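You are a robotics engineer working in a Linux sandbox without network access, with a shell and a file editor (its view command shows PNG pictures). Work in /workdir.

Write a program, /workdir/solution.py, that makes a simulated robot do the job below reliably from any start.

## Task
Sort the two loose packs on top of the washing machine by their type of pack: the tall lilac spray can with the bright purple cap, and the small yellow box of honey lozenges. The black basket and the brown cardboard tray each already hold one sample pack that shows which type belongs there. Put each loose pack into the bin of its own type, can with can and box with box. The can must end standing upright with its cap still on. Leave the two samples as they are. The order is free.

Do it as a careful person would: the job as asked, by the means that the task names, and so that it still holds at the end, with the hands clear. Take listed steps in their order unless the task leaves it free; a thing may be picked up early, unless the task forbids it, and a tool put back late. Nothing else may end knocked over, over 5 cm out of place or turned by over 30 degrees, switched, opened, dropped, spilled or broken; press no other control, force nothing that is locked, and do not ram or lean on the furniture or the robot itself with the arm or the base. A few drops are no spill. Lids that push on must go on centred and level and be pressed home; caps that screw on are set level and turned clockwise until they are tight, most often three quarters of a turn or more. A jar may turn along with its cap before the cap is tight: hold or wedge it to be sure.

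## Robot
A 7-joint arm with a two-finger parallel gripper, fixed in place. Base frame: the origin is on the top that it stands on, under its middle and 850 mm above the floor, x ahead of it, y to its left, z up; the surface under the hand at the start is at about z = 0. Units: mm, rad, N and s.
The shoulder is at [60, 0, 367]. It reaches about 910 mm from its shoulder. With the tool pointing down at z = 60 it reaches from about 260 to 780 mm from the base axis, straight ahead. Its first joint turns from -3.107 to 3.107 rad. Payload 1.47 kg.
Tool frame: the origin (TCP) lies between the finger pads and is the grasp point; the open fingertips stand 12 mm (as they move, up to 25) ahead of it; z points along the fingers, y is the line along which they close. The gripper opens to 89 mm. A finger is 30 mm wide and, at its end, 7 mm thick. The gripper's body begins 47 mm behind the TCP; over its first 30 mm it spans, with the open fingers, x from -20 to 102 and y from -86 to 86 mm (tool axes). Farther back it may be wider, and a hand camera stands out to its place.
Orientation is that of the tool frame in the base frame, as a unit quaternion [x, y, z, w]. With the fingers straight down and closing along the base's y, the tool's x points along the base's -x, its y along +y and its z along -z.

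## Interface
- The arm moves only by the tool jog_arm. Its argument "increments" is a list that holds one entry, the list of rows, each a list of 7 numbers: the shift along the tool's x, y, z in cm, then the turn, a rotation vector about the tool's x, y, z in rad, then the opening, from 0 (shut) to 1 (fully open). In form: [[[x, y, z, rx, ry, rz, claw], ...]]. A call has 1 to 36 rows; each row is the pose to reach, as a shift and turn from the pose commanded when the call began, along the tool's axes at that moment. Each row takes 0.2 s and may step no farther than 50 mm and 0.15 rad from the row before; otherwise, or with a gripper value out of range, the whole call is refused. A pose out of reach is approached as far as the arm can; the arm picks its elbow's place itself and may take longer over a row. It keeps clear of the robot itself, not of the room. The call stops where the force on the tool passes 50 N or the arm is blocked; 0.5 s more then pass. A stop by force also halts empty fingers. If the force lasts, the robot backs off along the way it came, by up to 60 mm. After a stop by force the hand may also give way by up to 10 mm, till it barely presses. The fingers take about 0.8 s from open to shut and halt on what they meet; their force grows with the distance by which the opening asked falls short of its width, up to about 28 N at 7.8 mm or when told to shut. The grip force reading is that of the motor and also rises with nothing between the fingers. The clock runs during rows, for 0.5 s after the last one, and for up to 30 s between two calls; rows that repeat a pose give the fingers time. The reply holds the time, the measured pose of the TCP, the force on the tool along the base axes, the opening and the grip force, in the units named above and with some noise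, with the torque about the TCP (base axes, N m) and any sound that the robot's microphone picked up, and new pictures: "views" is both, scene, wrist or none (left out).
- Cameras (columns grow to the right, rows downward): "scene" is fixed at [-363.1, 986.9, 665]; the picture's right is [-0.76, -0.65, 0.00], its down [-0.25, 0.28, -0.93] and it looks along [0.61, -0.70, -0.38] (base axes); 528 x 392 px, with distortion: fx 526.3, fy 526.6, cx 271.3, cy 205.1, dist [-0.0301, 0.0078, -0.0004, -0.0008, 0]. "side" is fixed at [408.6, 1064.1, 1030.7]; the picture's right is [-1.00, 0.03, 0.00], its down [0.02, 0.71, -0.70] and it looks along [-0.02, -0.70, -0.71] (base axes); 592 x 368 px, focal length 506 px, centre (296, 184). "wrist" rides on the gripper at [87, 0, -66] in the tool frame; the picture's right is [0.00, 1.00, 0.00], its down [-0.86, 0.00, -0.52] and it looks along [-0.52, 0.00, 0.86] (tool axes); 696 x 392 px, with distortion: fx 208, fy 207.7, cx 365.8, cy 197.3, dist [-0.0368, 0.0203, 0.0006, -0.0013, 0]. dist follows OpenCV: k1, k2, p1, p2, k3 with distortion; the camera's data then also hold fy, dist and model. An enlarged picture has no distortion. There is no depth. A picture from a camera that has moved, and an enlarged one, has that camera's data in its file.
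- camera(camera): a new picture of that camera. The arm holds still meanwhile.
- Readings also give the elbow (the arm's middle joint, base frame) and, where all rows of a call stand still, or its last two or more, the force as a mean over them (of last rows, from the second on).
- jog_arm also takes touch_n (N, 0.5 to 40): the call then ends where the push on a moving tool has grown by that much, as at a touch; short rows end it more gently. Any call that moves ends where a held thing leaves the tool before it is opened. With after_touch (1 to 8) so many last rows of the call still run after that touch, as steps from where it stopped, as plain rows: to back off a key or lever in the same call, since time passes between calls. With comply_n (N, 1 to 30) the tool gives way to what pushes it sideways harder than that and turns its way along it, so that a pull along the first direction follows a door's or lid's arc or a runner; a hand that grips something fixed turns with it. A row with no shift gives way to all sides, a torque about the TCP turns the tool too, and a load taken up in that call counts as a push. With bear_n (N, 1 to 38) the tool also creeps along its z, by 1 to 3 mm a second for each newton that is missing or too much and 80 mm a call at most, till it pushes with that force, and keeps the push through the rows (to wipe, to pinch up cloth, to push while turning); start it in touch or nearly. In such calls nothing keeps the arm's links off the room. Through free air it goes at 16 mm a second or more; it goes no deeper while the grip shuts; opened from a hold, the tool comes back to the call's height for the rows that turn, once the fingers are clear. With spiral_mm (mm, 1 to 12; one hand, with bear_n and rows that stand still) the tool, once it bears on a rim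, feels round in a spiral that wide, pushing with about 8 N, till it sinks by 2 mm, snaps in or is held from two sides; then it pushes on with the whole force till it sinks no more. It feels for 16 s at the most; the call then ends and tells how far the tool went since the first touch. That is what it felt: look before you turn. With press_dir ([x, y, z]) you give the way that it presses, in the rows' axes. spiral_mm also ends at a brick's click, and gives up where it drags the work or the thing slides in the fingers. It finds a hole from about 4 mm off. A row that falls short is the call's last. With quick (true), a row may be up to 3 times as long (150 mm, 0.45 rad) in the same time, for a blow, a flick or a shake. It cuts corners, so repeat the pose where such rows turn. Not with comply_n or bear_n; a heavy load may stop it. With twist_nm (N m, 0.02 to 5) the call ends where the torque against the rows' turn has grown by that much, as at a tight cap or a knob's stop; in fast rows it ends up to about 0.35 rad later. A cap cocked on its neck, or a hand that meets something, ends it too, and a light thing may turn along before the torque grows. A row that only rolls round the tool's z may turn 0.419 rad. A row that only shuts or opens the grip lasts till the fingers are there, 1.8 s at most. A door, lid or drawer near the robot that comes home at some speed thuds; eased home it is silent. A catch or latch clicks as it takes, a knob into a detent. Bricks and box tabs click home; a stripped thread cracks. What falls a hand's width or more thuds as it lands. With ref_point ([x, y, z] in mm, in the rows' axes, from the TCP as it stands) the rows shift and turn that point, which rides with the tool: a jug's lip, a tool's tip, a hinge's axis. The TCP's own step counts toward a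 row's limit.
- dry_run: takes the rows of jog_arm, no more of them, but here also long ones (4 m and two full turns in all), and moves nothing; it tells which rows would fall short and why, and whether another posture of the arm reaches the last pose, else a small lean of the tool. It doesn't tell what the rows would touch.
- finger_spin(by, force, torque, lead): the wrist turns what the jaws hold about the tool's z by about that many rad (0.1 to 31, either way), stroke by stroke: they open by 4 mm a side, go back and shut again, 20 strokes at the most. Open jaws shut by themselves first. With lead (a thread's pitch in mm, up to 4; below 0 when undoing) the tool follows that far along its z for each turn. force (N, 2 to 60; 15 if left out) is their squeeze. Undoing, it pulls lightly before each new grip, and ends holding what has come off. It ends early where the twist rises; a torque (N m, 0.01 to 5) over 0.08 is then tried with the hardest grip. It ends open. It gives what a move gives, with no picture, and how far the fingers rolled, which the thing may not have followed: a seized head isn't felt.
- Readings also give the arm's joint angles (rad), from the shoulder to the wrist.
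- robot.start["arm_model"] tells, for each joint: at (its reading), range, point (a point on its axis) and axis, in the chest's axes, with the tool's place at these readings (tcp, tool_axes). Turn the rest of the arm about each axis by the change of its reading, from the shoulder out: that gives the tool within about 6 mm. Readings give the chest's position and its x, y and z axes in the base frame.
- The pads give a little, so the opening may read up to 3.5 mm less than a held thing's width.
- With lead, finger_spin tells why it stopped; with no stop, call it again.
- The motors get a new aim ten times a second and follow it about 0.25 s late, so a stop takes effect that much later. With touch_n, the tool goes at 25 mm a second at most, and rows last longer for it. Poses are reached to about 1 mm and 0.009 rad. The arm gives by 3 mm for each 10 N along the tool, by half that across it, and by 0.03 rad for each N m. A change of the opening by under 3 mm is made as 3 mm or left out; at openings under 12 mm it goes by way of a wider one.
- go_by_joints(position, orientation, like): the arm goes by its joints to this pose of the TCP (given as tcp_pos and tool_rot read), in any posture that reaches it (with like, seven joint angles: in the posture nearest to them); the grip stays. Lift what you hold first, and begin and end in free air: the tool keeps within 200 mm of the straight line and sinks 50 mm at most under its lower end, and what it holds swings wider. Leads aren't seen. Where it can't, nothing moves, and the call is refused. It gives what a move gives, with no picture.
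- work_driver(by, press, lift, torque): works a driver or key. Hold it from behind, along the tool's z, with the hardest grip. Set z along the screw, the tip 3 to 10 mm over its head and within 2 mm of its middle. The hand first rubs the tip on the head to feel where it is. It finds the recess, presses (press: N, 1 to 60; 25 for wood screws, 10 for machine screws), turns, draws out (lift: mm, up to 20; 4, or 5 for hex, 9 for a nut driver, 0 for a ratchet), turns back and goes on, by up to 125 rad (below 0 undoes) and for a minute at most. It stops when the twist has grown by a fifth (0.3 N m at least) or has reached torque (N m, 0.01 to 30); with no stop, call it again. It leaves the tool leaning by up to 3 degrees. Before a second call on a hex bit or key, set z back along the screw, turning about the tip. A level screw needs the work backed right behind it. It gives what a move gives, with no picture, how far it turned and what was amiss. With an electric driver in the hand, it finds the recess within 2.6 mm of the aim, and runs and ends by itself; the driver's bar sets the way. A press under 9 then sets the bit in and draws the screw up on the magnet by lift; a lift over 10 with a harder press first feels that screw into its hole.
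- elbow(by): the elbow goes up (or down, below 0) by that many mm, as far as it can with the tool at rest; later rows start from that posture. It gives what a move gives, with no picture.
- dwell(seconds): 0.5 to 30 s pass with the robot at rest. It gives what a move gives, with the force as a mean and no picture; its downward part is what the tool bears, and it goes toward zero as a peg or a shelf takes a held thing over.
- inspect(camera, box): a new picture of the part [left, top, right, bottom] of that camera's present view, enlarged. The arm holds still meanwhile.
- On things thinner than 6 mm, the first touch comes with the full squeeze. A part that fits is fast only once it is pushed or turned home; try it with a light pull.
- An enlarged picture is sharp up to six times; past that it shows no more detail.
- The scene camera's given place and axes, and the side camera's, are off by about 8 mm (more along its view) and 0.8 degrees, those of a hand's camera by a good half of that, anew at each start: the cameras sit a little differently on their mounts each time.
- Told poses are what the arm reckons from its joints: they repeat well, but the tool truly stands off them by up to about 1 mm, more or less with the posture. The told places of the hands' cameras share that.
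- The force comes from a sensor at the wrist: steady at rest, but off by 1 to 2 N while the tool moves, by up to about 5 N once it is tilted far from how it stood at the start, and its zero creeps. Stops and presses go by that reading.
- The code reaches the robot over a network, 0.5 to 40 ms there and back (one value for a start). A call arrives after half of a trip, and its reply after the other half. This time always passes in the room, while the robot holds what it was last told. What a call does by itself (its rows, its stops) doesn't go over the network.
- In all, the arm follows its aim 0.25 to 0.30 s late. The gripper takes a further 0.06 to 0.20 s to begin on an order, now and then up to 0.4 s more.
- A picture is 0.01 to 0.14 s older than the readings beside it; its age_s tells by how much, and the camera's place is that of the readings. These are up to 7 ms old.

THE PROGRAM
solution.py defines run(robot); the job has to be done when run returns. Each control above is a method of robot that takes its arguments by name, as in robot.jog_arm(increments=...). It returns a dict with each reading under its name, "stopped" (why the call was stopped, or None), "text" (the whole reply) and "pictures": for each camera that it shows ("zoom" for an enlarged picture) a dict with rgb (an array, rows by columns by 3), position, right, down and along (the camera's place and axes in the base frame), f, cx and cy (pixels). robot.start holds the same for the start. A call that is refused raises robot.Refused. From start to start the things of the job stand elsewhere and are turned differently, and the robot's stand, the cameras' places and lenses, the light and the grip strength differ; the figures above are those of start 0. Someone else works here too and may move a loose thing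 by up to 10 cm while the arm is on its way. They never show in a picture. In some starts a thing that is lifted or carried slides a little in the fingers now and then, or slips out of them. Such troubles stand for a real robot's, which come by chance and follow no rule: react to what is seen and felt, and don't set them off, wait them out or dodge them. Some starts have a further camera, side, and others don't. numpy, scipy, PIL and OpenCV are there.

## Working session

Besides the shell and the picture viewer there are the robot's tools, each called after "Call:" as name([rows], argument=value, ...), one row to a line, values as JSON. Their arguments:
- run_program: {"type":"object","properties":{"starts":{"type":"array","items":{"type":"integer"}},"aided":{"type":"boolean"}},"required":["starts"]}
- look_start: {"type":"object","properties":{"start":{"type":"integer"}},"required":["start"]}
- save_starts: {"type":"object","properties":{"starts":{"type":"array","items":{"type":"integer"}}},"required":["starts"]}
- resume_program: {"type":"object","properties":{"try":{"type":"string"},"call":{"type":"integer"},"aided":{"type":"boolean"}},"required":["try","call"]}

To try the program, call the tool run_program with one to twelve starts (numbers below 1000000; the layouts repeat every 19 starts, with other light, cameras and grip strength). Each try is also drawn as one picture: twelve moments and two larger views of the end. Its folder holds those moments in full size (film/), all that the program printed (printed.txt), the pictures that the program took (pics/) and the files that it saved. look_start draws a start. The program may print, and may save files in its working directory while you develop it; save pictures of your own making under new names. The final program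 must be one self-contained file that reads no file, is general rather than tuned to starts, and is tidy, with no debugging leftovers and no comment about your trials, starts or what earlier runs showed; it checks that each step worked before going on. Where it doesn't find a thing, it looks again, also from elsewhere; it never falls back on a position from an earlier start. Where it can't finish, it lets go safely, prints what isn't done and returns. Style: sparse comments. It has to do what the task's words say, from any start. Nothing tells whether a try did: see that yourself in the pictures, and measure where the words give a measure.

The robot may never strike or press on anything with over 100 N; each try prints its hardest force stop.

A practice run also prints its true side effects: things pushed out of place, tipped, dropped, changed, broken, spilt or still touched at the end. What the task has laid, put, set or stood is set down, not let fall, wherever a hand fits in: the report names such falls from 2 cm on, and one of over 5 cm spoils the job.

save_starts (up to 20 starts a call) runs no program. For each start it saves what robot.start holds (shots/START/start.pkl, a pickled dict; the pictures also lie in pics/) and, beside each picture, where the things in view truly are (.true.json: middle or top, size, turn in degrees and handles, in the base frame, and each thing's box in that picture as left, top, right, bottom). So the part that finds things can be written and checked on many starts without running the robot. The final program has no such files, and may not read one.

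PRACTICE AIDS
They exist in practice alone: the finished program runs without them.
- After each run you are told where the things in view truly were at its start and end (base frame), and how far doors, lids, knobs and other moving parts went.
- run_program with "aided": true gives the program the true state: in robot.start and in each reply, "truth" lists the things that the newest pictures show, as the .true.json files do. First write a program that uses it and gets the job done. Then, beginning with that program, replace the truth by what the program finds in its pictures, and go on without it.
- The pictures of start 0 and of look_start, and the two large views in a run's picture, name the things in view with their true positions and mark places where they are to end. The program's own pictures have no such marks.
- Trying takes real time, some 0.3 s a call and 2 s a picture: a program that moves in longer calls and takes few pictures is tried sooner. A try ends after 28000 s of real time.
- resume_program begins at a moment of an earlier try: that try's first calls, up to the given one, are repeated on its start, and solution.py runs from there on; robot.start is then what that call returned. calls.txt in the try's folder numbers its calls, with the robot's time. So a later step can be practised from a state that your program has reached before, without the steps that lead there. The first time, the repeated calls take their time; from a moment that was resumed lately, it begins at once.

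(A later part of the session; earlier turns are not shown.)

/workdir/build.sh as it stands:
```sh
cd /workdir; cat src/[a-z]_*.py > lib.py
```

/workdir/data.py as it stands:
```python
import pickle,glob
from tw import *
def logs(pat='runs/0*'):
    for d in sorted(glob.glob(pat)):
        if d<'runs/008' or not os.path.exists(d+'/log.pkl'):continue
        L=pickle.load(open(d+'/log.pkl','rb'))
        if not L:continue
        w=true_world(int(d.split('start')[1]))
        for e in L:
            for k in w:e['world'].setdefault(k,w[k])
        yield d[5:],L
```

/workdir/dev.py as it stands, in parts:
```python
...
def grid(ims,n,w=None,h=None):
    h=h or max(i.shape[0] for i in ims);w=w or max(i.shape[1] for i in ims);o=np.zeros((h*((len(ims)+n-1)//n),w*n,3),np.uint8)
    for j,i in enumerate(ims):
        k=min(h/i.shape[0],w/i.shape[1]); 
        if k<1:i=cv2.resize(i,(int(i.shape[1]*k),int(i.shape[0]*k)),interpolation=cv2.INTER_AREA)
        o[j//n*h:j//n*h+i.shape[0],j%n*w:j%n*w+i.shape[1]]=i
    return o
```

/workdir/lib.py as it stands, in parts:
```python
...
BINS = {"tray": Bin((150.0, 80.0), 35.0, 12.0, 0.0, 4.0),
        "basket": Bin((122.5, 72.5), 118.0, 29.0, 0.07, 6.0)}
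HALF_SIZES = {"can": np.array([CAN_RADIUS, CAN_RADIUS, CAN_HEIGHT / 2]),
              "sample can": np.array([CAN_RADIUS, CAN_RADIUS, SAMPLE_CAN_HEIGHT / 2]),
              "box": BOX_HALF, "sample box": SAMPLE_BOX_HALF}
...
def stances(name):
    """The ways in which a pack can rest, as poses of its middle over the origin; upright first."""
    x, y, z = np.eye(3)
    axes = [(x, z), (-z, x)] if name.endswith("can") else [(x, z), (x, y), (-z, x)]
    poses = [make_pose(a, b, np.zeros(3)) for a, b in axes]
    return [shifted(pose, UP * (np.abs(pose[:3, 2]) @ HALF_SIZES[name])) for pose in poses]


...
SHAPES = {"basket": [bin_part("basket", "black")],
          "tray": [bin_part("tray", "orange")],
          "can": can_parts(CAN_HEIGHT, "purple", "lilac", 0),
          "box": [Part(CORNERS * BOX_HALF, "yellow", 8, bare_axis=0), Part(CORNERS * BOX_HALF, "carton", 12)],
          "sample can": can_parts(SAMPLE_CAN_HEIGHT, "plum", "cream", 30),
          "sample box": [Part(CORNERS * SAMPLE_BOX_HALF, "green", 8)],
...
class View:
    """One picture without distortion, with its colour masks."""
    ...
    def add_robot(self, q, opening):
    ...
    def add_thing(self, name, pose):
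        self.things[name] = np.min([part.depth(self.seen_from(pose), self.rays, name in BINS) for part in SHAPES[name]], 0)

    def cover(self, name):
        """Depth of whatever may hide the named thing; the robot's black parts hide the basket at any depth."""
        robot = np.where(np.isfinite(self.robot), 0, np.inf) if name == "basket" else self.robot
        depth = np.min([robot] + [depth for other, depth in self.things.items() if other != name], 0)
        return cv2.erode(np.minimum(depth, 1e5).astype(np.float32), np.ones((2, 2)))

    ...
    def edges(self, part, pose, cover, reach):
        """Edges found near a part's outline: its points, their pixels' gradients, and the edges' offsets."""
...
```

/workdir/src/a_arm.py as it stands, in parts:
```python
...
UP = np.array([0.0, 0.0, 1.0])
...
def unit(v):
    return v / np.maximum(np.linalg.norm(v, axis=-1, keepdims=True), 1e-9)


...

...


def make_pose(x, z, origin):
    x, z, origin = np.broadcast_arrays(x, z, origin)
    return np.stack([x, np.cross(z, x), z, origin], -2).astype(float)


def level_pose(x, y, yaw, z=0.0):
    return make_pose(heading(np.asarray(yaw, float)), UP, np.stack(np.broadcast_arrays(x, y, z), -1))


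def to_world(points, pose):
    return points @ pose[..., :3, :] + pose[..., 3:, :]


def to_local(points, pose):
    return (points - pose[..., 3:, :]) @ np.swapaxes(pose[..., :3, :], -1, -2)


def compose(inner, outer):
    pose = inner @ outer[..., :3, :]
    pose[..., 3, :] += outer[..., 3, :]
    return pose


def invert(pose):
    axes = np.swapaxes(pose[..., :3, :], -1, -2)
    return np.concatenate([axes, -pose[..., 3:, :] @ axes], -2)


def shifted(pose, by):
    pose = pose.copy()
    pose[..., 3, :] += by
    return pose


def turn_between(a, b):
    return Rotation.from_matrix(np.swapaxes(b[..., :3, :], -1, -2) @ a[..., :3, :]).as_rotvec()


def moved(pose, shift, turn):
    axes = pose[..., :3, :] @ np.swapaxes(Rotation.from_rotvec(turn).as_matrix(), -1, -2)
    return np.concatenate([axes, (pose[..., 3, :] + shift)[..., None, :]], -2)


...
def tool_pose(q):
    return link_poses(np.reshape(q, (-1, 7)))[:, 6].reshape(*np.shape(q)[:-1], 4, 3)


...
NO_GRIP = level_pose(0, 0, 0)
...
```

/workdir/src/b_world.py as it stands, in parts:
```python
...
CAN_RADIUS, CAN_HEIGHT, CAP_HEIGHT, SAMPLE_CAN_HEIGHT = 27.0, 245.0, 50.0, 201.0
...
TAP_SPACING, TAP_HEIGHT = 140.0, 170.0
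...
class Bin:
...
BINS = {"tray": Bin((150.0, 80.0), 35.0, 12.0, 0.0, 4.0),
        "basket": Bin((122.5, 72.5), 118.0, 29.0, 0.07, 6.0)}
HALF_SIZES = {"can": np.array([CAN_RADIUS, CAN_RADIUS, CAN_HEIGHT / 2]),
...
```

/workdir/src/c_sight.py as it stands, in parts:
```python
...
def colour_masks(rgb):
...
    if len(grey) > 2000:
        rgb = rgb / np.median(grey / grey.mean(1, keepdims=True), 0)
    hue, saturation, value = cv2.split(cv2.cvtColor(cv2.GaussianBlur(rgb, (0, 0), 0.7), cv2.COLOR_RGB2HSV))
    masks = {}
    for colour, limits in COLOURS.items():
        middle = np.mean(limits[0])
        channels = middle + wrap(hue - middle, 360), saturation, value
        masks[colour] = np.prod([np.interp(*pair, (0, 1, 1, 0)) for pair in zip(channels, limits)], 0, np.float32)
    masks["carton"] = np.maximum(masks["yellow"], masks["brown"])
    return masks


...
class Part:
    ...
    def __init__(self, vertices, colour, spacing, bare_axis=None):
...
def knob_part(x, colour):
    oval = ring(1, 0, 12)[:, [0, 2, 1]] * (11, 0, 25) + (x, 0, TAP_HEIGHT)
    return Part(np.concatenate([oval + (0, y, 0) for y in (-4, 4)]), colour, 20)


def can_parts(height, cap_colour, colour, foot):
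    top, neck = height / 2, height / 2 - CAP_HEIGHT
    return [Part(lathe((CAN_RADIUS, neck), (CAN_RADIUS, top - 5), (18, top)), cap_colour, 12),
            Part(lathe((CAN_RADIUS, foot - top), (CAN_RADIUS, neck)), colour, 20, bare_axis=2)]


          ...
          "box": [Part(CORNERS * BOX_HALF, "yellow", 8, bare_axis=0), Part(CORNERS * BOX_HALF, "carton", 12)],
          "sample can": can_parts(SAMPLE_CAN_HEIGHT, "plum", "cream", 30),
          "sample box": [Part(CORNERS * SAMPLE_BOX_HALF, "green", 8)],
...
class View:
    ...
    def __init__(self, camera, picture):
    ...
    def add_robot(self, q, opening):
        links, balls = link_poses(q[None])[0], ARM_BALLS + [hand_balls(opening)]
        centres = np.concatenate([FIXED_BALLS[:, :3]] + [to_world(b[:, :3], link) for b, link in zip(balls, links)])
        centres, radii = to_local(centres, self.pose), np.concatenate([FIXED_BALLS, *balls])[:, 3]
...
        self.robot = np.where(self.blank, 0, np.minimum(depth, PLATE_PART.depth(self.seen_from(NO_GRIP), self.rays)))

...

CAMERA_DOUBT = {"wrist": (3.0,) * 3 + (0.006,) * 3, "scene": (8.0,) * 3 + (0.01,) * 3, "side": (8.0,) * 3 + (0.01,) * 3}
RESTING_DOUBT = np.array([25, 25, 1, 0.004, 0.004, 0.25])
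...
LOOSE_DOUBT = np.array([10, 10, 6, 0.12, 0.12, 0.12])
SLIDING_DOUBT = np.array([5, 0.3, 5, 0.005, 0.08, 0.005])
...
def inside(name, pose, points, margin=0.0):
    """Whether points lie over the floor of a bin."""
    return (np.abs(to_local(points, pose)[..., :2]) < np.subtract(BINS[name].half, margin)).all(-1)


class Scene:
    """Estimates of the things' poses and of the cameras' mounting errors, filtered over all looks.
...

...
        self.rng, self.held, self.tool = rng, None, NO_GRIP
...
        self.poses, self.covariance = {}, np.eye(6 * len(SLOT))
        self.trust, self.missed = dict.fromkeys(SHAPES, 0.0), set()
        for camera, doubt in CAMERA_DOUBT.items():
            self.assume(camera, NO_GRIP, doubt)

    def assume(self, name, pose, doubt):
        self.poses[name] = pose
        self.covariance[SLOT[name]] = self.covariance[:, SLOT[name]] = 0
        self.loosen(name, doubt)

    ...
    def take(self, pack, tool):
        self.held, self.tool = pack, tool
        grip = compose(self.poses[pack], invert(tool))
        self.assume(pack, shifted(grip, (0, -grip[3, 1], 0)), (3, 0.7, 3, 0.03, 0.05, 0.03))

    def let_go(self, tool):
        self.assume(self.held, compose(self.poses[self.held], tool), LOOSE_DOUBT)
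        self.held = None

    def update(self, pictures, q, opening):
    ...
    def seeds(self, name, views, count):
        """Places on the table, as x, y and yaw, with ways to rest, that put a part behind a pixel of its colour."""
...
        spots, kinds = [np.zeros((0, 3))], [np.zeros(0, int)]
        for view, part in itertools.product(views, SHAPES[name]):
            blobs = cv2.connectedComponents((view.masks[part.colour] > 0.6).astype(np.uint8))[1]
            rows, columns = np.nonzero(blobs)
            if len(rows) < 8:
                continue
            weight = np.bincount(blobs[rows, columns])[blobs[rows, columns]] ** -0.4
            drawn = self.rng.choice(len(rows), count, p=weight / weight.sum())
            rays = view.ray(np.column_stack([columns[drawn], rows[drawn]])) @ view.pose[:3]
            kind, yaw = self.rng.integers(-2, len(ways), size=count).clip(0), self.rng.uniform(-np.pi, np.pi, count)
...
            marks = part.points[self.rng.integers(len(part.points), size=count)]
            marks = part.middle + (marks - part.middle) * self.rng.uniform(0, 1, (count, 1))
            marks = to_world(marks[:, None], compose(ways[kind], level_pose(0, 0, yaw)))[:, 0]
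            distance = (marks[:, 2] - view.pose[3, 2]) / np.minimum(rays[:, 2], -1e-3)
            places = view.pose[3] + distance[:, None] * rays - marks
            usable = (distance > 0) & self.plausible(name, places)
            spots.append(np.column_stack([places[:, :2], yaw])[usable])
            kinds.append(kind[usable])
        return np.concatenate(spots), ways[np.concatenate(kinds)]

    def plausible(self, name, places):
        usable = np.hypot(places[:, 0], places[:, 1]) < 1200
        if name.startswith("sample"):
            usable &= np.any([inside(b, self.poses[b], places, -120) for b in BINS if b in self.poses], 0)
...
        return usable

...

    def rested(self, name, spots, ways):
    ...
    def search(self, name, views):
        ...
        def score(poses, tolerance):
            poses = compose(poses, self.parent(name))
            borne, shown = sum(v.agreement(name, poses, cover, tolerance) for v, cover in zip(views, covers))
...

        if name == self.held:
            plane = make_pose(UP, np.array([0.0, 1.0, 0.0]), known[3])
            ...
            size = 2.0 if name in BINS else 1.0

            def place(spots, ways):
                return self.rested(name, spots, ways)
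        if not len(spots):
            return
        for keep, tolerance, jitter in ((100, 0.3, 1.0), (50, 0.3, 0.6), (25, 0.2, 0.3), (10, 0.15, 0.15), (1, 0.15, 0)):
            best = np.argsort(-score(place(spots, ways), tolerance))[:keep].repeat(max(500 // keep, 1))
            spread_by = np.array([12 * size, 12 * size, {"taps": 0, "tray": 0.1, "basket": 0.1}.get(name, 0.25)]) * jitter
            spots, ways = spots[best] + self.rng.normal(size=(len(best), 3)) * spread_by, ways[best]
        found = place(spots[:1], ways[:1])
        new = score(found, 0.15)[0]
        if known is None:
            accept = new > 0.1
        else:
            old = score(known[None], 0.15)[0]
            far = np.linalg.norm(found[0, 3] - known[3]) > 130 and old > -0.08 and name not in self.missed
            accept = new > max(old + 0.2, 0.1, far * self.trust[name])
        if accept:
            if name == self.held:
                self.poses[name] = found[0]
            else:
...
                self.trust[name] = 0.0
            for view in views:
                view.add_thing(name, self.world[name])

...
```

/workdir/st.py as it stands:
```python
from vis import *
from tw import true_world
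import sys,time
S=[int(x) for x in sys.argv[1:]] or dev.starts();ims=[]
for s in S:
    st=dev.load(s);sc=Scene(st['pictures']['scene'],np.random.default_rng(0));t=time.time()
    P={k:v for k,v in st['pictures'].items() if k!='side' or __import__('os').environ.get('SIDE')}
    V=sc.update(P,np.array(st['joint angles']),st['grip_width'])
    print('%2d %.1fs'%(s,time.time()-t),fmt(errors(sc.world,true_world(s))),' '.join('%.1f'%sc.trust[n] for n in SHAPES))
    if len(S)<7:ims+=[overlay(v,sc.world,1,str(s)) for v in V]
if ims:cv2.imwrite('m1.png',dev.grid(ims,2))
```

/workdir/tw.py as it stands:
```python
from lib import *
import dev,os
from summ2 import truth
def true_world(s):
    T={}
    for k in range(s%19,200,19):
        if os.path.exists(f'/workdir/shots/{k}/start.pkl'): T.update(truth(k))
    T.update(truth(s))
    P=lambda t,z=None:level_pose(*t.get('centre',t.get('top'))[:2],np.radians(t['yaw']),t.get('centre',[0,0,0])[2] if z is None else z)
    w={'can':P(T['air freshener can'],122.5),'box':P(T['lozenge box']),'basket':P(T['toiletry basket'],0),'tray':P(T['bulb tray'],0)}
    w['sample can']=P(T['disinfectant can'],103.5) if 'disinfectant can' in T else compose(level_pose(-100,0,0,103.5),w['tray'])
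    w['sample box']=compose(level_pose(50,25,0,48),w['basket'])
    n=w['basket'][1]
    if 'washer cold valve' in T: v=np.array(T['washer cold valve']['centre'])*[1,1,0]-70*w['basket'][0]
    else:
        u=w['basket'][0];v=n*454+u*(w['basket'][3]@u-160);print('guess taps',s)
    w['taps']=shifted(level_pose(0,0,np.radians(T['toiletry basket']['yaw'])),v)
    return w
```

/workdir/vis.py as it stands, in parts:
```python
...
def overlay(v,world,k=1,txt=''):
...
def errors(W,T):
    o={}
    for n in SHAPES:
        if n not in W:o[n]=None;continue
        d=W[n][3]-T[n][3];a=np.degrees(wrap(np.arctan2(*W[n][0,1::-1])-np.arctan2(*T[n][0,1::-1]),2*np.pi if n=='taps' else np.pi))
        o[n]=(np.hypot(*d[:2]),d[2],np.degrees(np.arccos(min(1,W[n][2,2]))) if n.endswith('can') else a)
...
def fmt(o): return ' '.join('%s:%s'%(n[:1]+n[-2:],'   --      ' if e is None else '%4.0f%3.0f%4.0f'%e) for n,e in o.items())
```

View /workdir/m1.png

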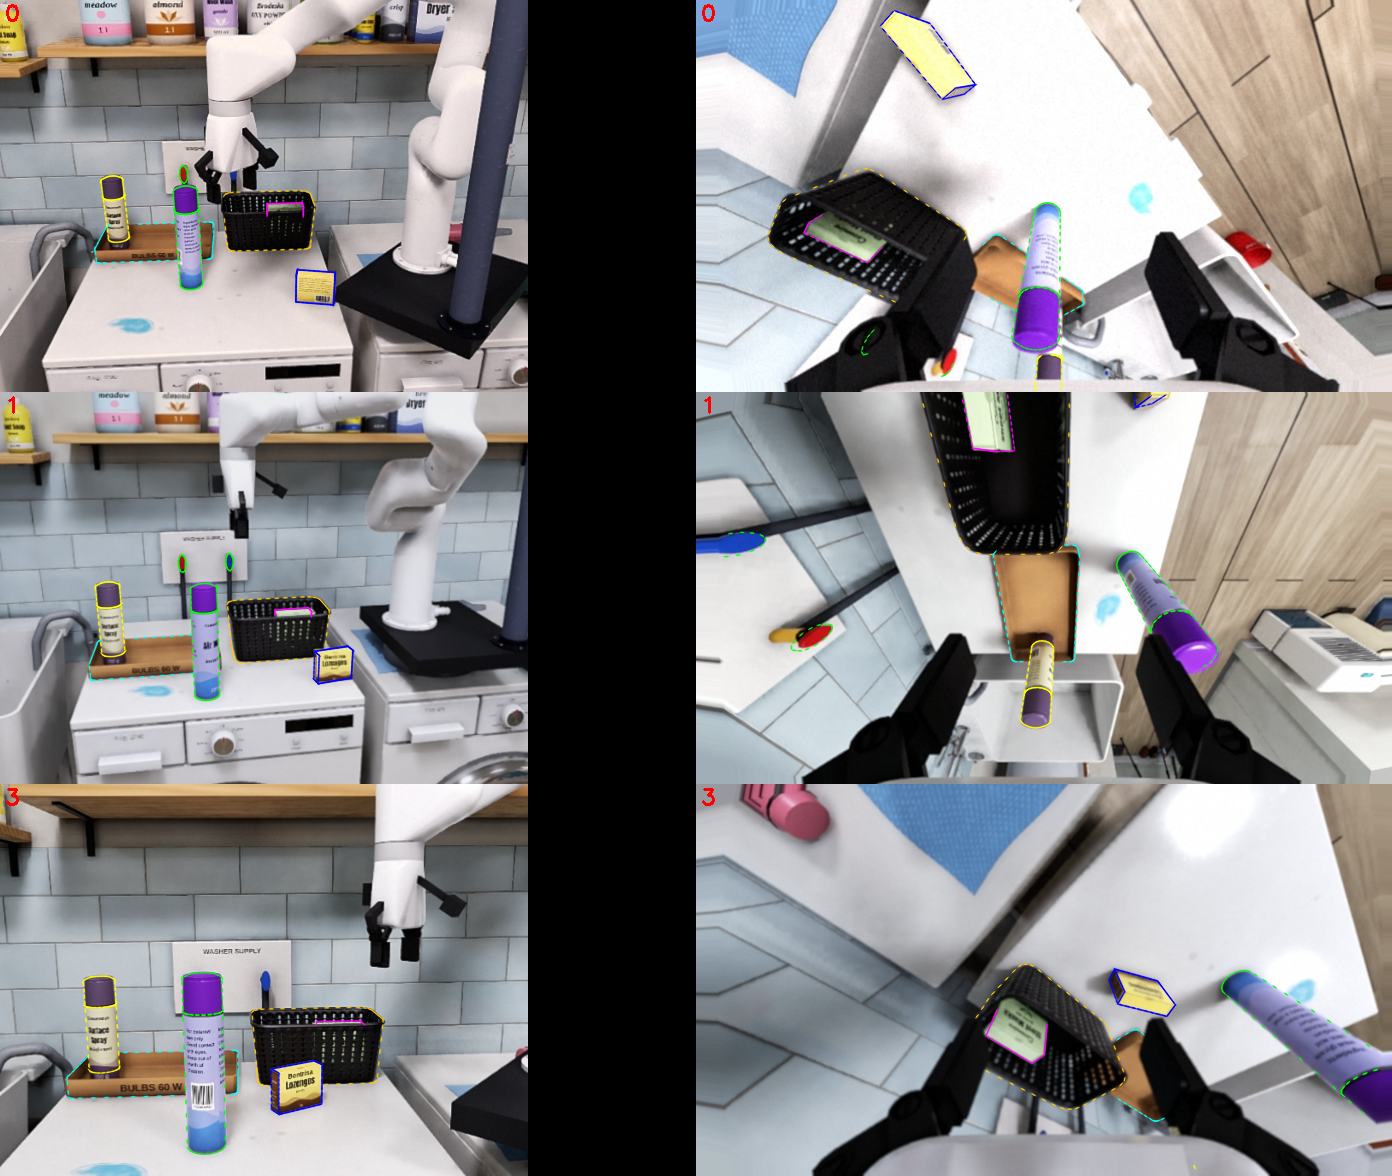

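```bash
cd /workdir && export OMP_NUM_THREADS=1 OPENBLAS_NUM_THREADS=1 && python - <<'E'
s=open('src/c_sight.py').read()
def rep(a,b):
    global s
    assert s.count(a)==1,(s.count(a),a)
    s=s.replace(a,b)
rep('''    _, saturation, value = cv2.split(cv2.cvtColor(cv2.blur(rgb, (5, 5)), cv2.COLOR_RGB2HSV))
    grey = rgb[(saturation < 0.09) & (value > 0.5) & (value < 0.97)]
''','''    smooth = cv2.blur(rgb, (5, 5))
    _, saturation, value = cv2.split(cv2.cvtColor(smooth, cv2.COLOR_RGB2HSV))
    grey = smooth[(saturation < 0.09) & (value > 0.5) & (value < 0.97)]
''')
rep('''        ahead = centres[:, 2] > radii
        rays, centres, radii = unit(self.rays), centres[ahead], radii[ahead]
        along = rays @ centres.T
        met = along ** 2 > (centres ** 2).sum(1) - radii ** 2
        depth = np.where(met, along, np.inf).min(-1, initial=np.inf) * rays[..., 2]
''','''        rays, graze = unit(self.rays), (centres ** 2).sum(1) - radii ** 2
        along = rays @ centres[graze > 0].T
        depth = np.where(along > np.sqrt(graze[graze > 0]), along, np.inf).min(-1) * rays[..., 2]
''')
rep('''            if name == "taps" and "basket" in self.poses:
                yaw = np.arctan2(*self.poses["basket"][0, 1::-1]) + np.pi * (yaw > 0) + self.rng.normal(0, 0.05, count)
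''','''            if name == "taps":
                yaw[:] = yaw_of(self.wall_side())
''')
rep('''        ways = np.array(stances(name) if name in HALF_SIZES else [NO_GRIP])
''','''        ways = np.array(stances(name)[:3 if name == "box" else 2] if name in HALF_SIZES else [NO_GRIP])
''')
rep('''            usable &= np.any([inside(b, self.poses[b], places, -120) for b in BINS if b in self.poses], 0)
        return usable
''','''            usable &= np.any([inside(b, self.poses[b], places, -120) for b in BINS if b in self.poses], 0)
        if name == "taps":
            usable &= (np.abs(to_local(places, self.wall_side())[:, :2] - (-160, 250)) < (180, 210)).all(1)
        return usable

    def wall_side(self):
        """The basket's frame with y towards the wall that it stands along; a guess where it is not seen."""
        pose = self.poses.get("basket", self.poses.get("tray", self.outlook))
        return moved(pose, 0, np.pi * UP) if pose[1] @ self.outlook[1] < 0 else pose
''')
rep('''        self.rng, self.held, self.tool = rng, None, NO_GRIP
''','''        self.rng, self.held, self.tool = rng, None, NO_GRIP
        self.outlook = level_pose(*picture["position"][:2] + 1200 * unit(picture["along"][:2]),
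                                  np.arctan2(*picture["right"][1::-1]))
''')
rep("    def __init__(self, rng):\n        self.rng, self.held","    def __init__(self, picture, rng):\n        self.rng, self.held")
rep('''0.25 if name in HALF_SIZES else 0.1]) * jitter''','''{"taps": 0, "tray": 0.1, "basket": 0.1}.get(name, 0.25)]) * jitter''')
rep('''                self.assume(name, found[0], RESTING_DOUBT)
''','''                self.assume(name, found[0], TAPS_DOUBT if name == "taps" else RESTING_DOUBT)
''')
rep('''LOOSE_DOUBT =''','''TAPS_DOUBT = np.array([50, 50, 2, 0.004, 0.004, 0.025])
LOOSE_DOUBT =''')
rep('''            return borne - 0.35 * shown

''','''            return borne - 0.35 * shown - 0.08 * (poses[:, 2, 2] < 0.5)

''')
open('src/c_sight.py','w').write(s)
s=open('src/a_arm.py').read()
rep('''def make_pose(''','''def yaw_of(pose):
    return np.arctan2(pose[..., 0, 1], pose[..., 0, 0])


def make_pose(''')
open('src/a_arm.py','w').write(s)
s=open('st.py').read()
rep("Scene(np.random","Scene(st['pictures']['scene'],np.random")
open('st.py','w').write(s)
E
bash build.sh
cat > sq.py <<'E'
from vis import *
from data import logs
import sys,time,os
show=[int(x) for x in sys.argv[2:]];ims=[];ALL={}
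for d,L in logs('runs/'+sys.argv[1]):
    sc=Scene(L[0]['pictures']['scene'],np.random.default_rng(0));print(d);prev=None
    for i,e in enumerate(L):
        if e['held'] and not sc.held: sc.take(e['held'][0],tool_pose(prev['q']))
        if sc.held and not e['held']: sc.let_go(shifted(tool_pose(prev['q']),-20*UP))
        if e['tag']=='survey' and i<3:
            for n in sc.world:sc.assume(n,sc.poses[n],TAPS_DOUBT if n=='taps' else RESTING_DOUBT)
        P={k:v for k,v in e['pictures'].items() if k!='side' or os.environ.get('SIDE')}
        t=time.time();V=sc.update(P,e['q'],e['width']);prev=e;E=errors(sc.world,e['world'])
        for n,x in E.items():
            if x is not None and i:ALL.setdefault(n+(' held' if n==sc.held else ''),[]).append(np.abs(x))
        if os.environ.get('V') or i in(1,len(L)-1):print('%2d %-8s'%(i,e['tag'][:8]),fmt(E),[t.get('tilt') for t in e['truth'] if t['name']=='air freshener can'][:1] if sc.held=='can' else '',*sc.missed)
        if i in show:ims+=[overlay(v,sc.world,1,'%d %s'%(i,e['tag'])) for v in V if v.camera in os.environ.get('CAM','wrist')]
    print('  cam',sc.poses['wrist'][3].round(1),np.degrees(turn_between(NO_GRIP,sc.poses['wrist'])).round(2))
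for n,x in ALL.items():print('%-11s'%n,*[np.percentile(x,p,axis=0).round(1) for p in(50,90,100)])
if ims:cv2.imwrite('m1.png',dev.grid(ims,2))
E
(V=1 python sq.py 010_start11 > p1.txt &  python sq.py '0*' > p2.txt; wait); cat p1.txt p2.txt
```

```text
010_start11
 0 start    bet:  12  0  -0 tay:  11  0   0 can:   6  0   0 box:   6 -0  -0 san:  10 -1   0 sox:   8  1  -1 tps:  26 -1  -3 
 1 survey   bet:   7  1   0 tay:   4  0   0 can:   2  0   0 box:   3 -0  -1 san:   4 -1   0 sox:   3  1   1 tps:   6  0  -0 
 2 standoff bet:   6  1   0 tay:   5  1   0 can:   3  0   0 box:   2 -0  -0 san:   5 -1   0 sox:   2  2   1 tps:   6  1  -0 
 3 near box bet:   6  1   0 tay:   5  1   0 can:   3  0   0 box:   2  0  -0 san:   5 -1   0 sox:   2  2   2 tps:   6  1  -1 
 4 near box bet:   6  1   0 tay:   5  1   0 can:   3  0   0 box:   1  0  -0 san:   5 -1   0 sox:   2  2   2 tps:   6  0  -1 
 5 lifted b bet:   6  1   0 tay:   4  1   0 can:   3  0   0 box:   3  2   1 san:   5 -1   0 sox:   1  2   2 tps:   7  0  -1 
 6 over box bet:   4  1   0 tay:   3  0   0 can:   3  0   0 box:   1  1   0 san:   4 -2   0 sox:   3  2   1 tps:   7  0  -1 
 7 low box  bet:   3  2   1 tay:   3  0  -0 can:   4  1   0 box:   2  2   0 san:   4 -2   0 sox:   3  2   1 tps:   6 -0  -1 
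 8 done box bet:   3  2   1 tay:   3  0   0 can:   3  1   0 box:   2  0  -0 san:   4 -2   0 sox:   3  2   1 tps:   6 -0  -1 
 9 standoff bet:   5  1   1 tay:   3 -1   0 can:   2 -0   0 box:   2  0  -0 san:   3 -3   0 sox:   3  1   1 tps:   7 -1  -1 
10 near can bet:   5  1   1 tay:   3 -1  -0 can:   2 -0   0 box:   2  0  -0 san:   3 -3   0 sox:   3  1   1 tps:   7 -1  -1 
11 near can bet:   5  1   1 tay:   3 -1   0 can:   3  0   0 box:   2  0  -0 san:   3 -3   0 sox:   3  1   1 tps:   7 -1  -2 
12 lifted c bet:   5  1   2 tay:   3 -1   0 can:   1  1   1 box:   2  0  -0 san:   3 -3   0 sox:   3  1   1 tps:   8 -1  -2 [0]
13 over can bet:   5  0   2 tay:   3 -1   0 can:   1  1   1 box:   2  0  -0 san:   3 -2   0 sox:   2  1   1 tps:   8 -1  -2 [0]
14 low can  bet:   5  0   2 tay:   3 -1   0 can:   1 -0   1 box:   2  0  -0 san:   4 -2   0 sox:   2  1   1 tps:   9 -1  -2 [0]
15 done can bet:   5  0   2 tay:   2 -1   0 can:   1 -0   1 box:   2  0   0 san:   3 -2   0 sox:   2  0   1 tps:   9 -2  -2 
16 survey   bet:   4  1   1 tay:   1 -0   0 can:   1  0   1 box:   2  0  -0 san:   2 -2   0 sox:   2  1   1 tps:   6 -1  -2 
  cam [ 1.8 -6.  -3.1] [-0.61  0.41 -0.1 ]
basket      [5.1 0.7 1.2] [6.2 1.2 1.7] [6.5 1.7 1.7]
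tray        [3.1 0.7 0.1] [4.6 0.9 0.2] [4.7 1.  0.3]
can         [2.6 0.1 0.2] [3.5 0.6 0.6] [4.2 0.6 0.8]
box         [1.9 0.2 0.3] [2.  0.3 0.4] [2.7 0.5 0.7]
sample can  [3.6 2.1 0.3] [4.9 2.7 0.4] [4.9 2.8 0.4]
sample box  [2.5 0.9 0.8] [3.1 2.  1.5] [3.1 2.2 1.5]
taps        [6.5 0.8 1.3] [8.4 1.5 2.1] [9.1 1.8 2.2]
box held    [1.6 2.1 0.4] [2.9 2.2 0.6] [3.2 2.2 0.6]
can held    [0.9 0.5 1.2] [1.4 1.  1.3] [1.5 1.1 1.3]
008_start1
 1 survey   bet:   5  1  -1 tay:   6 -0  -0 can:   5  0   0 box:   1 -0   1 san:   9 -1   0 sox:   2  0   1 tps:  11 -1   0 
17 survey   bet:   1  0  -0 tay:   3 -0  -0 can:   3  0   0 box:   2  1   0 san:   5 -1   1 sox:   1  1  -0 tps:   5 -3  -0 
  cam [ 2.9 -0.5  0.2] [-0.17 -0.05 -0.15]
009_start10
 1 survey   bet:   5  0   0 tay:   7 -0   1 can:   6  1   0 box:   6 -0  -1 san:   7  1   0 sox:   3 -0   0 tps:   4 -0   1 
17 survey   bet:   5  0  -0 tay:   3 -1   1 can:   4 -0   2 box:   3 -2  -0 san:   5 -0   0 sox:   5 -2  -0 tps:   4 -0   0  taps
  cam [-1.3  3.5  5.2] [-0.11  0.3   0.61]
009_start8
 1 survey   bet:   9 -0   0 tay:   3  0  -0 can:   6 -1   0 box:   6 -1   1 san:   1  0   0 sox:  10 -1  -0 tps:   5 -2   0 
16 survey   bet:   6  1   1 tay:   2 -0   0 can:   1 -1   1 box:   5 -1   0 san:   0 -2   1 sox:   6  0  -0 tps:   5 -2   0 
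  cam [ 4.7  3.2 12.2] [ 0.15 -0.2  -0.14]
010_start0
 1 survey   bet:   9  0  -1 tay:   5  0  -0 can:   2 -0   0 box:   4 -0   0 san:   9  1   0 sox:   6  0  -2 tps:   5 -1  -0 
 6 after tr bet:   7  1  -0 tay:   6 -0  -0 can:   3  0   1 box:  75133 -18 san:   6  0   0 sox:   4  0  -1 tps:   7 -3  -0  box
  cam [1.  4.5 4.3] [-0.32  0.33 -0.18]
010_start11
 1 survey   bet:   7  1   0 tay:   4  0   0 can:   2  0   0 box:   3 -0  -1 san:   4 -1   0 sox:   3  1   1 tps:   6  0  -0 
16 survey   bet:   4  1   1 tay:   1 -0   0 can:   1  0   1 box:   2  0  -0 san:   2 -2   0 sox:   2  1   1 tps:   6 -1  -2 
  cam [ 1.8 -6.  -3.1] [-0.61  0.41 -0.1 ]
010_start13
 1 survey   bet:   4  1  -0 tay:   2 -0  -0 can:   4 -1   0 box:   4 -0  -0 san:   7  0   0 sox:   5  1   0 tps:   5 -1   0 
16 survey   bet:   6  3  -0 tay:   3  2   0 can:   2  1   0 box:   3  1   0 san:   2  1   1 sox:   4  2  -1 tps:   5  0   0 
  cam [ 1.4 -3.3  3.6] [-0.5  -0.3   0.12]
010_start16
 1 survey   bet:   3  2  -0 tay:   2 -0  -0 can:   4 -1   0 box:   4  0  -1 san:   1 -1   0 sox:   4  1  -0 tps:   5 -1  -0 
16 survey   bet:   5  1   1 tay:   4 -1  -0 can:   2 -0   0 box:   2  3   1 san:   3 -3   1 sox:   8 -1  -2 tps:   8 -3   1 
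  cam [ 4.3 -1.7 -7. ] [-0.39  0.07  0.02]
010_start18
 1 survey   bet:   5  1  -0 tay:   4 -0  -0 can:   2  0   0 box:   5  1  -0 san:   --       sox:   5 -1   0 tps:   6 -1   1 
16 survey   bet:   3  2  -0 tay:   3  0  -0 can:   3  1   0 box:   2  0  -1 san:  25-12  90 sox:   3  1  -0 tps:   4 -2  -0 
  cam [-3.7 -1.2  6.7] [0.15 0.04 0.24]
010_start22
 1 survey   bet:  15 -0  -4 tay:   9  1   0 can:   4  1   0 box:   4  1  -1 san:  10  2   0 sox:   7 -0  -0 tps:  10 -0  -0 
16 survey   bet:   2  0  -0 tay:   4  1  -0 can:   2  0   0 box:   8 -2   2 san:   4 -1   1 sox:   4 -1  -1 tps:  12 -2  -3 
  cam [1.7 1.  3.9] [0.33 0.08 0.03]
010_start26
 1 survey   bet:   6  1   0 tay:   4 -0  -0 can:   2  0   0 box:   3 -1  -0 san:   3  0   0 sox:   5 -0  -1 tps:   3 -0   1 
16 survey   bet:   3  2   1 tay:   2  2  -0 can:   2  0   0 box:   4  1  -1 san:   2 -1   0 sox:   5  0  -1 tps:   5 -1  -0 
  cam [-0.7  2.1  3.7] [ 0.45 -0.32 -0.18]
010_start28
 1 survey   bet:   9  0  -1 tay:   3  0   0 can:   2  1   0 box:   7 -0  -0 san:   1  0   0 sox:   7 -0  -0 tps:   5 -2   1 
16 survey   bet:   3  0  -1 tay:   2 -1   0 can:   4 -0   3 box:   4 -3  -1 san:   2 -1   0 sox:   1 -0  -0 tps:   2  3   0 
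  cam [ 1.5 -0.5 -0.8] [-0.34 -0.46  0.24]
basket      [5.  0.7 0.4] [9.2 1.7 1.3] [15.1  3.4  4.3]
tray        [3.5 0.6 0.3] [7.3 1.4 0.6] [12.   1.9  0.9]
can         [2.7 0.5 0.3] [5.  1.4 0.6] [6.4 3.1 3.4]
box         [3.5 0.8 0.4] [6.5 3.4 1. ] [9.9 5.4 1.9]
sample can  [4.7 1.  0.3] [16.1  3.3  0.9] [154.9  76.2  90.3]
sample box  [4.5 0.8 0.5] [8.6 1.8 1.5] [16.9  2.5  2.2]
taps        [5.6 1.4 0.5] [9.5 2.9 1.3] [13.4  4.3  3.6]
box held    [3.  1.1 0.3] [5.8 2.1 2.5] [ 75.4 132.6  17.9]
can held    [1.9 2.  1.3] [4.4 4.  4.6] [6.3 4.5 7.9]
```

```bash
cd /workdir && export OMP_NUM_THREADS=1 OPENBLAS_NUM_THREADS=1 && cat > shp.py <<'E'
from vis import *
from data import logs
import sys
# linear fit of shape corrections + per-run wrist offsets with the true poses
parts=[(n,i) for n in SHAPES for i in range(len(SHAPES[n]))]
NP=9;R=[(d,L) for d,L in logs()];N=len(parts)*NP+6*len(R)+3
cam=[NO_GRIP.copy() for _ in R];VIEWS=[]
for r,(d,L) in enumerate(R):
    for e in L:
        if e['held']:continue
        v=View('wrist',e['pictures']['wrist']);v.add_robot(e['q'],e['width']);w=dict(e['world'])
        if 'start18' in d:w.pop('sample can')
        if 'start0' in d and e['tag'].startswith('after'):w.pop('box')
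        v.masks={k:m.astype(np.float16) for k,m in v.masks.items()};v.rgb=v.rgb.astype(np.float16)
        if e['tag'].startswith(('near','done')) and len(VIEWS)%2:continue
        VIEWS.append((r,v,w,e))
x=np.zeros(N)
for reach in(8,4,3,3):
    A=[];B=[];W=[];G=[]
    for r,v,w,e in VIEWS:
        v.pose=compose(cam[r],v.told);m16,r16=v.masks,v.rgb;v.masks={k:m.astype(np.float32) for k,m in m16.items()};v.rgb=r16.astype(np.float32)
        if reach>=4:
            v.add_robot(e['q'],e['width'])
            for n in w:v.add_thing(n,w[n])
        for k,(n,i) in enumerate(parts):
            if n not in w:continue
            P=SHAPES[n][i];p,g,o=v.edges(P,w[n],v.cover(n),reach)
            if len(o)<5:continue
            M=compose(v.pose,invert(w[n]));l=to_world(p,M);gl=g@M[:3];lo,hi=P.points.min(0),P.points.max(0);u=(l-(lo+hi)/2)/((hi-lo)/2);t=(u[:,2]+1)/2
            cor=(np.abs(u[:,0])>.8)&(np.abs(u[:,1])>.7)&(np.abs(u[:,:2]).max(1)<.995)
            a=np.zeros((len(o),N));a[:,k*NP:k*NP+NP]=np.column_stack([gl[:,0],gl[:,1],gl[:,0]*u[:,0]*t,gl[:,1]*u[:,1]*t,gl[:,0]*u[:,0]*(1-t),gl[:,1]*u[:,1]*(1-t),gl[:,2]*t,gl[:,2]*(1-t),cor*(gl[:,0]*np.sign(u[:,0])+gl[:,1]*np.sign(u[:,1]))*.707])
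            j=len(parts)*NP+6*r;a[:,j:j+6]=-np.hstack([g,np.cross(p,g)]);a[:,-1]=1
            ow=unit(g[:,:2]);a[:,-2]=(ow*p[:,:2]/p[:,2:]).sum(1)
            nz=np.hypot(.6,.5*v.f/p[:,2]);A.append(a);B.append(o);W.append(min(1,20/len(o))/nz**2);G+=[k]*len(o)
        v.masks,v.rgb=m16,r16
    A,B,W,G=np.concatenate(A),np.concatenate(B),np.concatenate(W),np.array(G);pri=np.r_[np.full(len(parts)*NP,4.),np.tile([5,5,5,.01,.01,.01],len(R)),1,2,1]
    x[:]=0
    for it in range(6):
        res=B-A@x;w_=W/(1+(res/(reach/3*1.2))**2) if it else W;H=A.T@(A*w_[:,None])+np.diag(1/pri**2);x=np.linalg.solve(H,A.T@(w_*B))
    for r in range(len(R)):j=len(parts)*NP+6*r;cam[r]=moved(cam[r],x[j:j+3],x[j+3:j+6])
print('cx cy topx topy botx boty ztop zbot corner');sd=np.sqrt(np.diag(np.linalg.inv(H)))
for k,(n,i) in enumerate(parts):print('%-11s%d %5d'%(n,i,(G==k).sum()),x[k*NP:k*NP+NP].round(1),'mad %.2f'%np.median(np.abs(res[G==k])),sd[k*NP:k*NP+NP].round(1))
print('df, px bias',x[-2:])
for r,(d,L) in enumerate(R):print(d,cam[r][3].round(1),np.degrees(turn_between(NO_GRIP,cam[r])).round(2))
E
python shp.py
```

```text
cx cy topx topy botx boty ztop zbot corner
basket     0  1743 [ 0.8  0.7  2.2  1.7 -5.1 -5.6  0.3  0.4 -1.2] mad 0.56 [0.1 0.1 0.1 0.1 0.2 0.2 0.1 0.2 0.1]
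tray       0  1522 [ 0.3  1.  -0.4 -0.3  0.2 -0.2 -0.2  3.   0.8] mad 0.46 [0.1 0.1 0.2 0.1 0.2 0.2 0.2 0.2 0.1]
can        0  1116 [-0.6  0.9 -1.2 -1.  -0.2 -0.6  2.  -1.8  0. ] mad 1.28 [0.1 0.1 0.2 0.1 0.1 0.1 0.1 0.1 4. ]
can        1  1408 [-0.6  0.4 -0.3  0.4  0.2  0.1 -1.7  1.5  0. ] mad 0.77 [0.1 0.1 0.1 0.1 0.1 0.1 0.1 0.2 4. ]
box        0  1445 [-0.3  0.2  0.3  0.1  0.4 -0.9  0.8 10.   0.6] mad 0.69 [0.1 0.1 0.1 0.1 0.3 0.2 0.1 0.7 1.7]
box        1  1096 [-0.5  0.2 -0.1  0.1 -4.3 -0.8  1.  -1.   2. ] mad 0.76 [0.1 0.1 0.1 0.1 0.2 0.2 0.2 0.6 1.5]
sample can 0   810 [-0.5  0.4 -0.4 -0.7 -0.  -0.6  0.4 -3.7  0. ] mad 0.65 [0.1 0.1 0.2 0.2 0.2 0.2 0.1 0.2 4. ]
sample can 1   639 [ 0.3 -0.   0.9  0.5 -1.6  0.5 -2.3  8.9  0. ] mad 0.83 [0.2 0.1 0.3 0.2 0.3 0.2 0.2 0.4 4. ]
sample box 0  1568 [ 0.8 -0.2 -0.1  1.  -1.4 -0.5  1.8 12.1  0. ] mad 0.58 [0.1 0.1 0.1 0.1 0.2 0.3 0.1 0.7 4. ]
taps       0   535 [ 0.7 -0.4 -0.6 -1.4 -0.3 -1.7 -2.1  4.  -0.3] mad 0.47 [0.1 0.2 0.3 0.4 0.3 0.4 0.2 0.3 0.2]
taps       1   489 [ 0.8 -0.7 -0.6 -0.6 -0.5 -1.6 -1.9  3.8 -0.3] mad 0.51 [0.1 0.2 0.3 0.3 0.3 0.4 0.2 0.2 0.2]
df, px bias [ 1.031 -0.329]
008_start1 [ 3.5  1.2 -1.9] [ 0.16 -0.04  0.03]
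009_start10 [0.1 3.8 3.3] [-0.14  0.17  0.35]
009_start8 [ 6.4  2.2 12.7] [ 0.26 -0.4  -0.28]
010_start0 [0.8 5.4 3.2] [-0.15  0.39 -0.36]
010_start11 [ 3.9 -4.9 -3.5] [-0.56  0.13 -0.02]
010_start13 [ 1.3 -0.6  5.1] [-0.24 -0.31  0.02]
010_start16 [ 3.4 -0.5 -7.8] [-0.16  0.05 -0.07]
010_start18 [-4.1 -0.3  5.2] [ 0.24 -0.03  0.07]
010_start22 [3.6 3.8 2.7] [ 0.67  0.09 -0.34]
010_start26 [-1.2  5.7  2.6] [ 0.76 -0.2  -0.35]
010_start28 [ 2.7 -1.  -4.8] [-0.51 -0.5   0.32]
```

```bash
cd /workdir && export OMP_NUM_THREADS=1 OPENBLAS_NUM_THREADS=1 && python - <<'E'
def rep(a,b):
    global s
    assert s.count(a)==1,(s.count(a),a)
    s=s.replace(a,b)
s=open('src/b_world.py').read()
rep("Bin((122.5, 72.5), 118.0, 29.0, 0.07, 6.0)","Bin((124.5, 74.3), 118.0, 32.0, 0.125, 6.0)")
open('src/b_world.py','w').write(s)
s=open('src/c_sight.py').read()
rep("(11, 0, 25) + (x, 0, TAP_HEIGHT)","(10.5, 0, 22) + (x, 0, TAP_HEIGHT)")
rep("for y in (-4, 4)","for y in (-3, 3)")
rep('"cream", 30)','"cream", 38)')
rep("height / 2 - CAP_HEIGHT","height / 2 - CAP_HEIGHT - 2")
rep('''CAMERA_DOUBT = {"wrist": (3.0,) * 3 + (0.006,) * 3, "scene": (8.0,) * 3 + (0.01,) * 3, "side": (8.0,) * 3 + (0.01,) * 3}''',
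'''CAMERA_DOUBT = {"wrist": (3.5, 3.5, 6, 0.007, 0.007, 0.005), "scene": (7, 7, 12, 0.012, 0.012, 0.01),
                "side": (7, 7, 12, 0.012, 0.012, 0.01)}''')
open('src/c_sight.py','w').write(s)
s=open('shp.py').read()
s+='''
# support function of the caps
for n,h in(('can',122.5),('sample can',100.5)):
  D=[]
  for r,v,w,e in VIEWS:
    if n not in w:continue
    v.pose=compose(cam[r],v.told);m16,r16=v.masks,v.rgb;v.masks={k:m.astype(np.float32) for k,m in m16.items()};v.rgb=r16.astype(np.float32)
    p,g,o=v.edges(SHAPES[n][0],w[n],v.cover(n),4);v.masks,v.rgb=m16,r16
    if len(o)<5 or p[:,2].mean()>330:continue
    M=compose(v.pose,invert(w[n]));l=to_world(p,M);gl=g@M[:3];k=np.linalg.norm(gl,axis=1);m=gl/k[:,None];l=l-(h-5)*UP
    D.append(np.column_stack([np.degrees(np.arcsin(m[:,2])),(l*m).sum(1)+(o+.3)/k,(o+.3)/k]))
  D=np.concatenate(D)
  for a in range(-85,90,10):
    m=np.abs(D[:,0]-a)<5
    if m.sum()>8:print(n,a,m.sum(),np.median(D[m],0).round(1),D[m,2].std().round(1))
'''
open('shp.py','w').write(s)
E
bash build.sh; (python shp.py > p1.txt &  python sq.py '0*' > p2.txt; wait); grep -v start p1.txt; tail -9 p2.txt; grep cam p2.txt
```

```text
cx cy topx topy botx boty ztop zbot corner
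basket     0  1801 [ 0.9  0.4  0.4  0.5 -2.1 -3.6  0.2 -1.4 -0.6] mad 0.60 [0.1 0.1 0.1 0.1 0.2 0.3 0.1 0.2 0.1]
tray       0  1513 [ 0.3  0.9 -0.4 -0.2  0.3 -0.2 -0.2  3.   0.7] mad 0.45 [0.1 0.1 0.2 0.1 0.2 0.2 0.2 0.2 0.1]
can        0  1117 [-0.6  0.8 -1.3 -1.1 -0.4 -0.6  1.9 -0.2  0. ] mad 1.29 [0.1 0.1 0.2 0.1 0.1 0.1 0.1 0.1 4. ]
can        1  1435 [-0.5  0.4 -0.3  0.4  0.2  0.1 -0.   1.4  0. ] mad 0.79 [0.1 0.1 0.1 0.1 0.1 0.1 0.1 0.2 4. ]
box        0  1453 [-0.3  0.2  0.3  0.1  0.4 -0.9  0.8 10.1  0.5] mad 0.70 [0.1 0.1 0.1 0.1 0.3 0.2 0.1 0.7 1.7]
box        1  1100 [-0.5  0.2 -0.1  0.1 -4.2 -0.8  0.9 -0.8  2. ] mad 0.77 [0.1 0.1 0.1 0.1 0.2 0.2 0.2 0.7 1.5]
sample can 0   811 [-0.4  0.4 -0.4 -0.8  0.1 -0.6  0.3 -1.9  0. ] mad 0.63 [0.1 0.1 0.2 0.2 0.2 0.2 0.1 0.2 4. ]
sample can 1   685 [ 0.4 -0.1  1.1 -0.  -2.7  2.  -0.5  4.   0. ] mad 0.82 [0.2 0.1 0.2 0.2 0.2 0.2 0.2 0.3 4. ]
sample box 0  1577 [ 0.9 -0.2 -0.1  1.  -1.4 -0.5  1.7 12.   0. ] mad 0.57 [0.1 0.1 0.1 0.1 0.2 0.3 0.1 0.7 4. ]
taps       0   565 [ 0.7 -0.6 -0.2 -0.6  0.2 -0.3  0.7  0.8 -0.3] mad 0.45 [0.1 0.2 0.3 0.3 0.3 0.4 0.2 0.2 0.2]
taps       1   519 [ 0.8 -0.9 -0.3  0.4  0.2 -0.4  0.8  1.  -0.4] mad 0.45 [0.1 0.2 0.3 0.3 0.3 0.4 0.2 0.2 0.2]
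df, px bias [ 0.967 -0.321]
can -65 26 [-64.3  53.9  -0. ] 0.7
can -55 44 [-54.4  52.9  -0.7] 0.9
can -45 57 [-44.5  51.5  -0.6] 1.4
can -35 58 [-34.9  48.2  -0.4] 1.0
can -25 51 [-25.6  44.2  -0. ] 1.3
can -15 64 [-15.4  37.5  -0.6] 2.0
can -5 170 [-0.  26.7 -1. ] 2.7
can 5 156 [ 0.  25.7 -1.2] 2.3
can 15 27 [16.  24.4 -1.3] 2.0
can 25 39 [24.8 22.8 -1.1] 2.2
can 35 51 [34.8 23.1  0.8] 1.9
can 45 37 [45.5 19.4  0.6] 2.3
can 55 51 [54.8 17.4  2.5] 1.9
can 65 125 [61.9 14.8  2.4] 1.2
can 75 70 [75.  10.8  1.3] 0.6
can 85 33 [82.   8.4  1.2] 0.8
sample can -75 9 [-71.1  53.4   0.3] 0.3
sample can -65 23 [-66.3  54.7   0.9] 1.1
sample can -55 13 [-57.6  54.5   0.5] 0.7
sample can -45 18 [-45.   51.5  -0.5] 0.9
sample can -35 15 [-37.3  49.8   0.3] 1.4
sample can -25 18 [-26.1  44.8   0.3] 1.5
sample can -15 18 [-14.5  37.3  -0.9] 1.9
sample can -5 63 [-0.  26.4 -0.5] 1.8
sample can 5 52 [ 0.  25.8 -0.9] 1.9
sample can 15 11 [15.2 25.5 -0.5] 1.3
sample can 25 9 [25.4 24.  -0.2] 1.8
sample can 35 19 [35.1 22.2  0.6] 1.6
sample can 45 15 [46.6 20.2  2. ] 1.3
sample can 55 19 [55.7 18.   2.2] 1.7
sample can 65 26 [60.9 13.7  1.3] 2.1
sample can 75 36 [76.6  9.1  0.1] 1.7
basket      [3.1 0.4 0.3] [5.  1.1 0.9] [11.   1.6  3.5]
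tray        [3.1 0.5 0.3] [6.2 1.  0.6] [10.5  1.3  0.9]
can         [2.3 0.7 0.2] [3.9 1.5 0.3] [5.8 2.6 0.7]
box         [3.  0.7 0.4] [5.2 3.2 1. ] [8.7 5.4 1.7]
sample can  [4.  0.7 0.3] [9.4 1.7 0.6] [151.2  76.2  90.4]
sample box  [3.7 0.6 0.4] [7.  1.5 2.4] [14.9  2.1  5.7]
taps        [3.2 0.6 0.3] [5.3 1.3 1. ] [7.4 2.2 2. ]
box held    [2.6 0.7 0.3] [4.1 1.7 2.2] [ 75.3 132.5  17.7]
can held    [1.8 1.6 0.9] [3.5 2.7 3.7] [5.8 3.4 7.6]
  cam [ 3.5 -0.1  0.2] [-0.11 -0.14 -0.11]
  cam [-0.4  3.8  4.5] [-0.06  0.28  0.6 ]
  cam [ 5.2  2.4 13.3] [ 0.15 -0.31 -0.06]
  cam [0.4 4.9 4.8] [-0.29  0.38 -0.3 ]
  cam [ 2.5 -6.1 -3. ] [-0.61  0.3  -0.01]
  cam [ 1.7 -2.2  4.7] [-0.39 -0.32  0.11]
  cam [ 3.5 -1.5 -6.8] [-0.38  0.16  0.09]
  cam [-3.7 -0.8  6.5] [ 0.11 -0.01  0.17]
  cam [1.6 1.5 4.5] [ 0.41  0.09 -0.04]
  cam [-0.7  2.9  4.8] [ 0.51 -0.26 -0.2 ]
  cam [ 1.5 -1.3 -1.4] [-0.39 -0.52  0.32]
```

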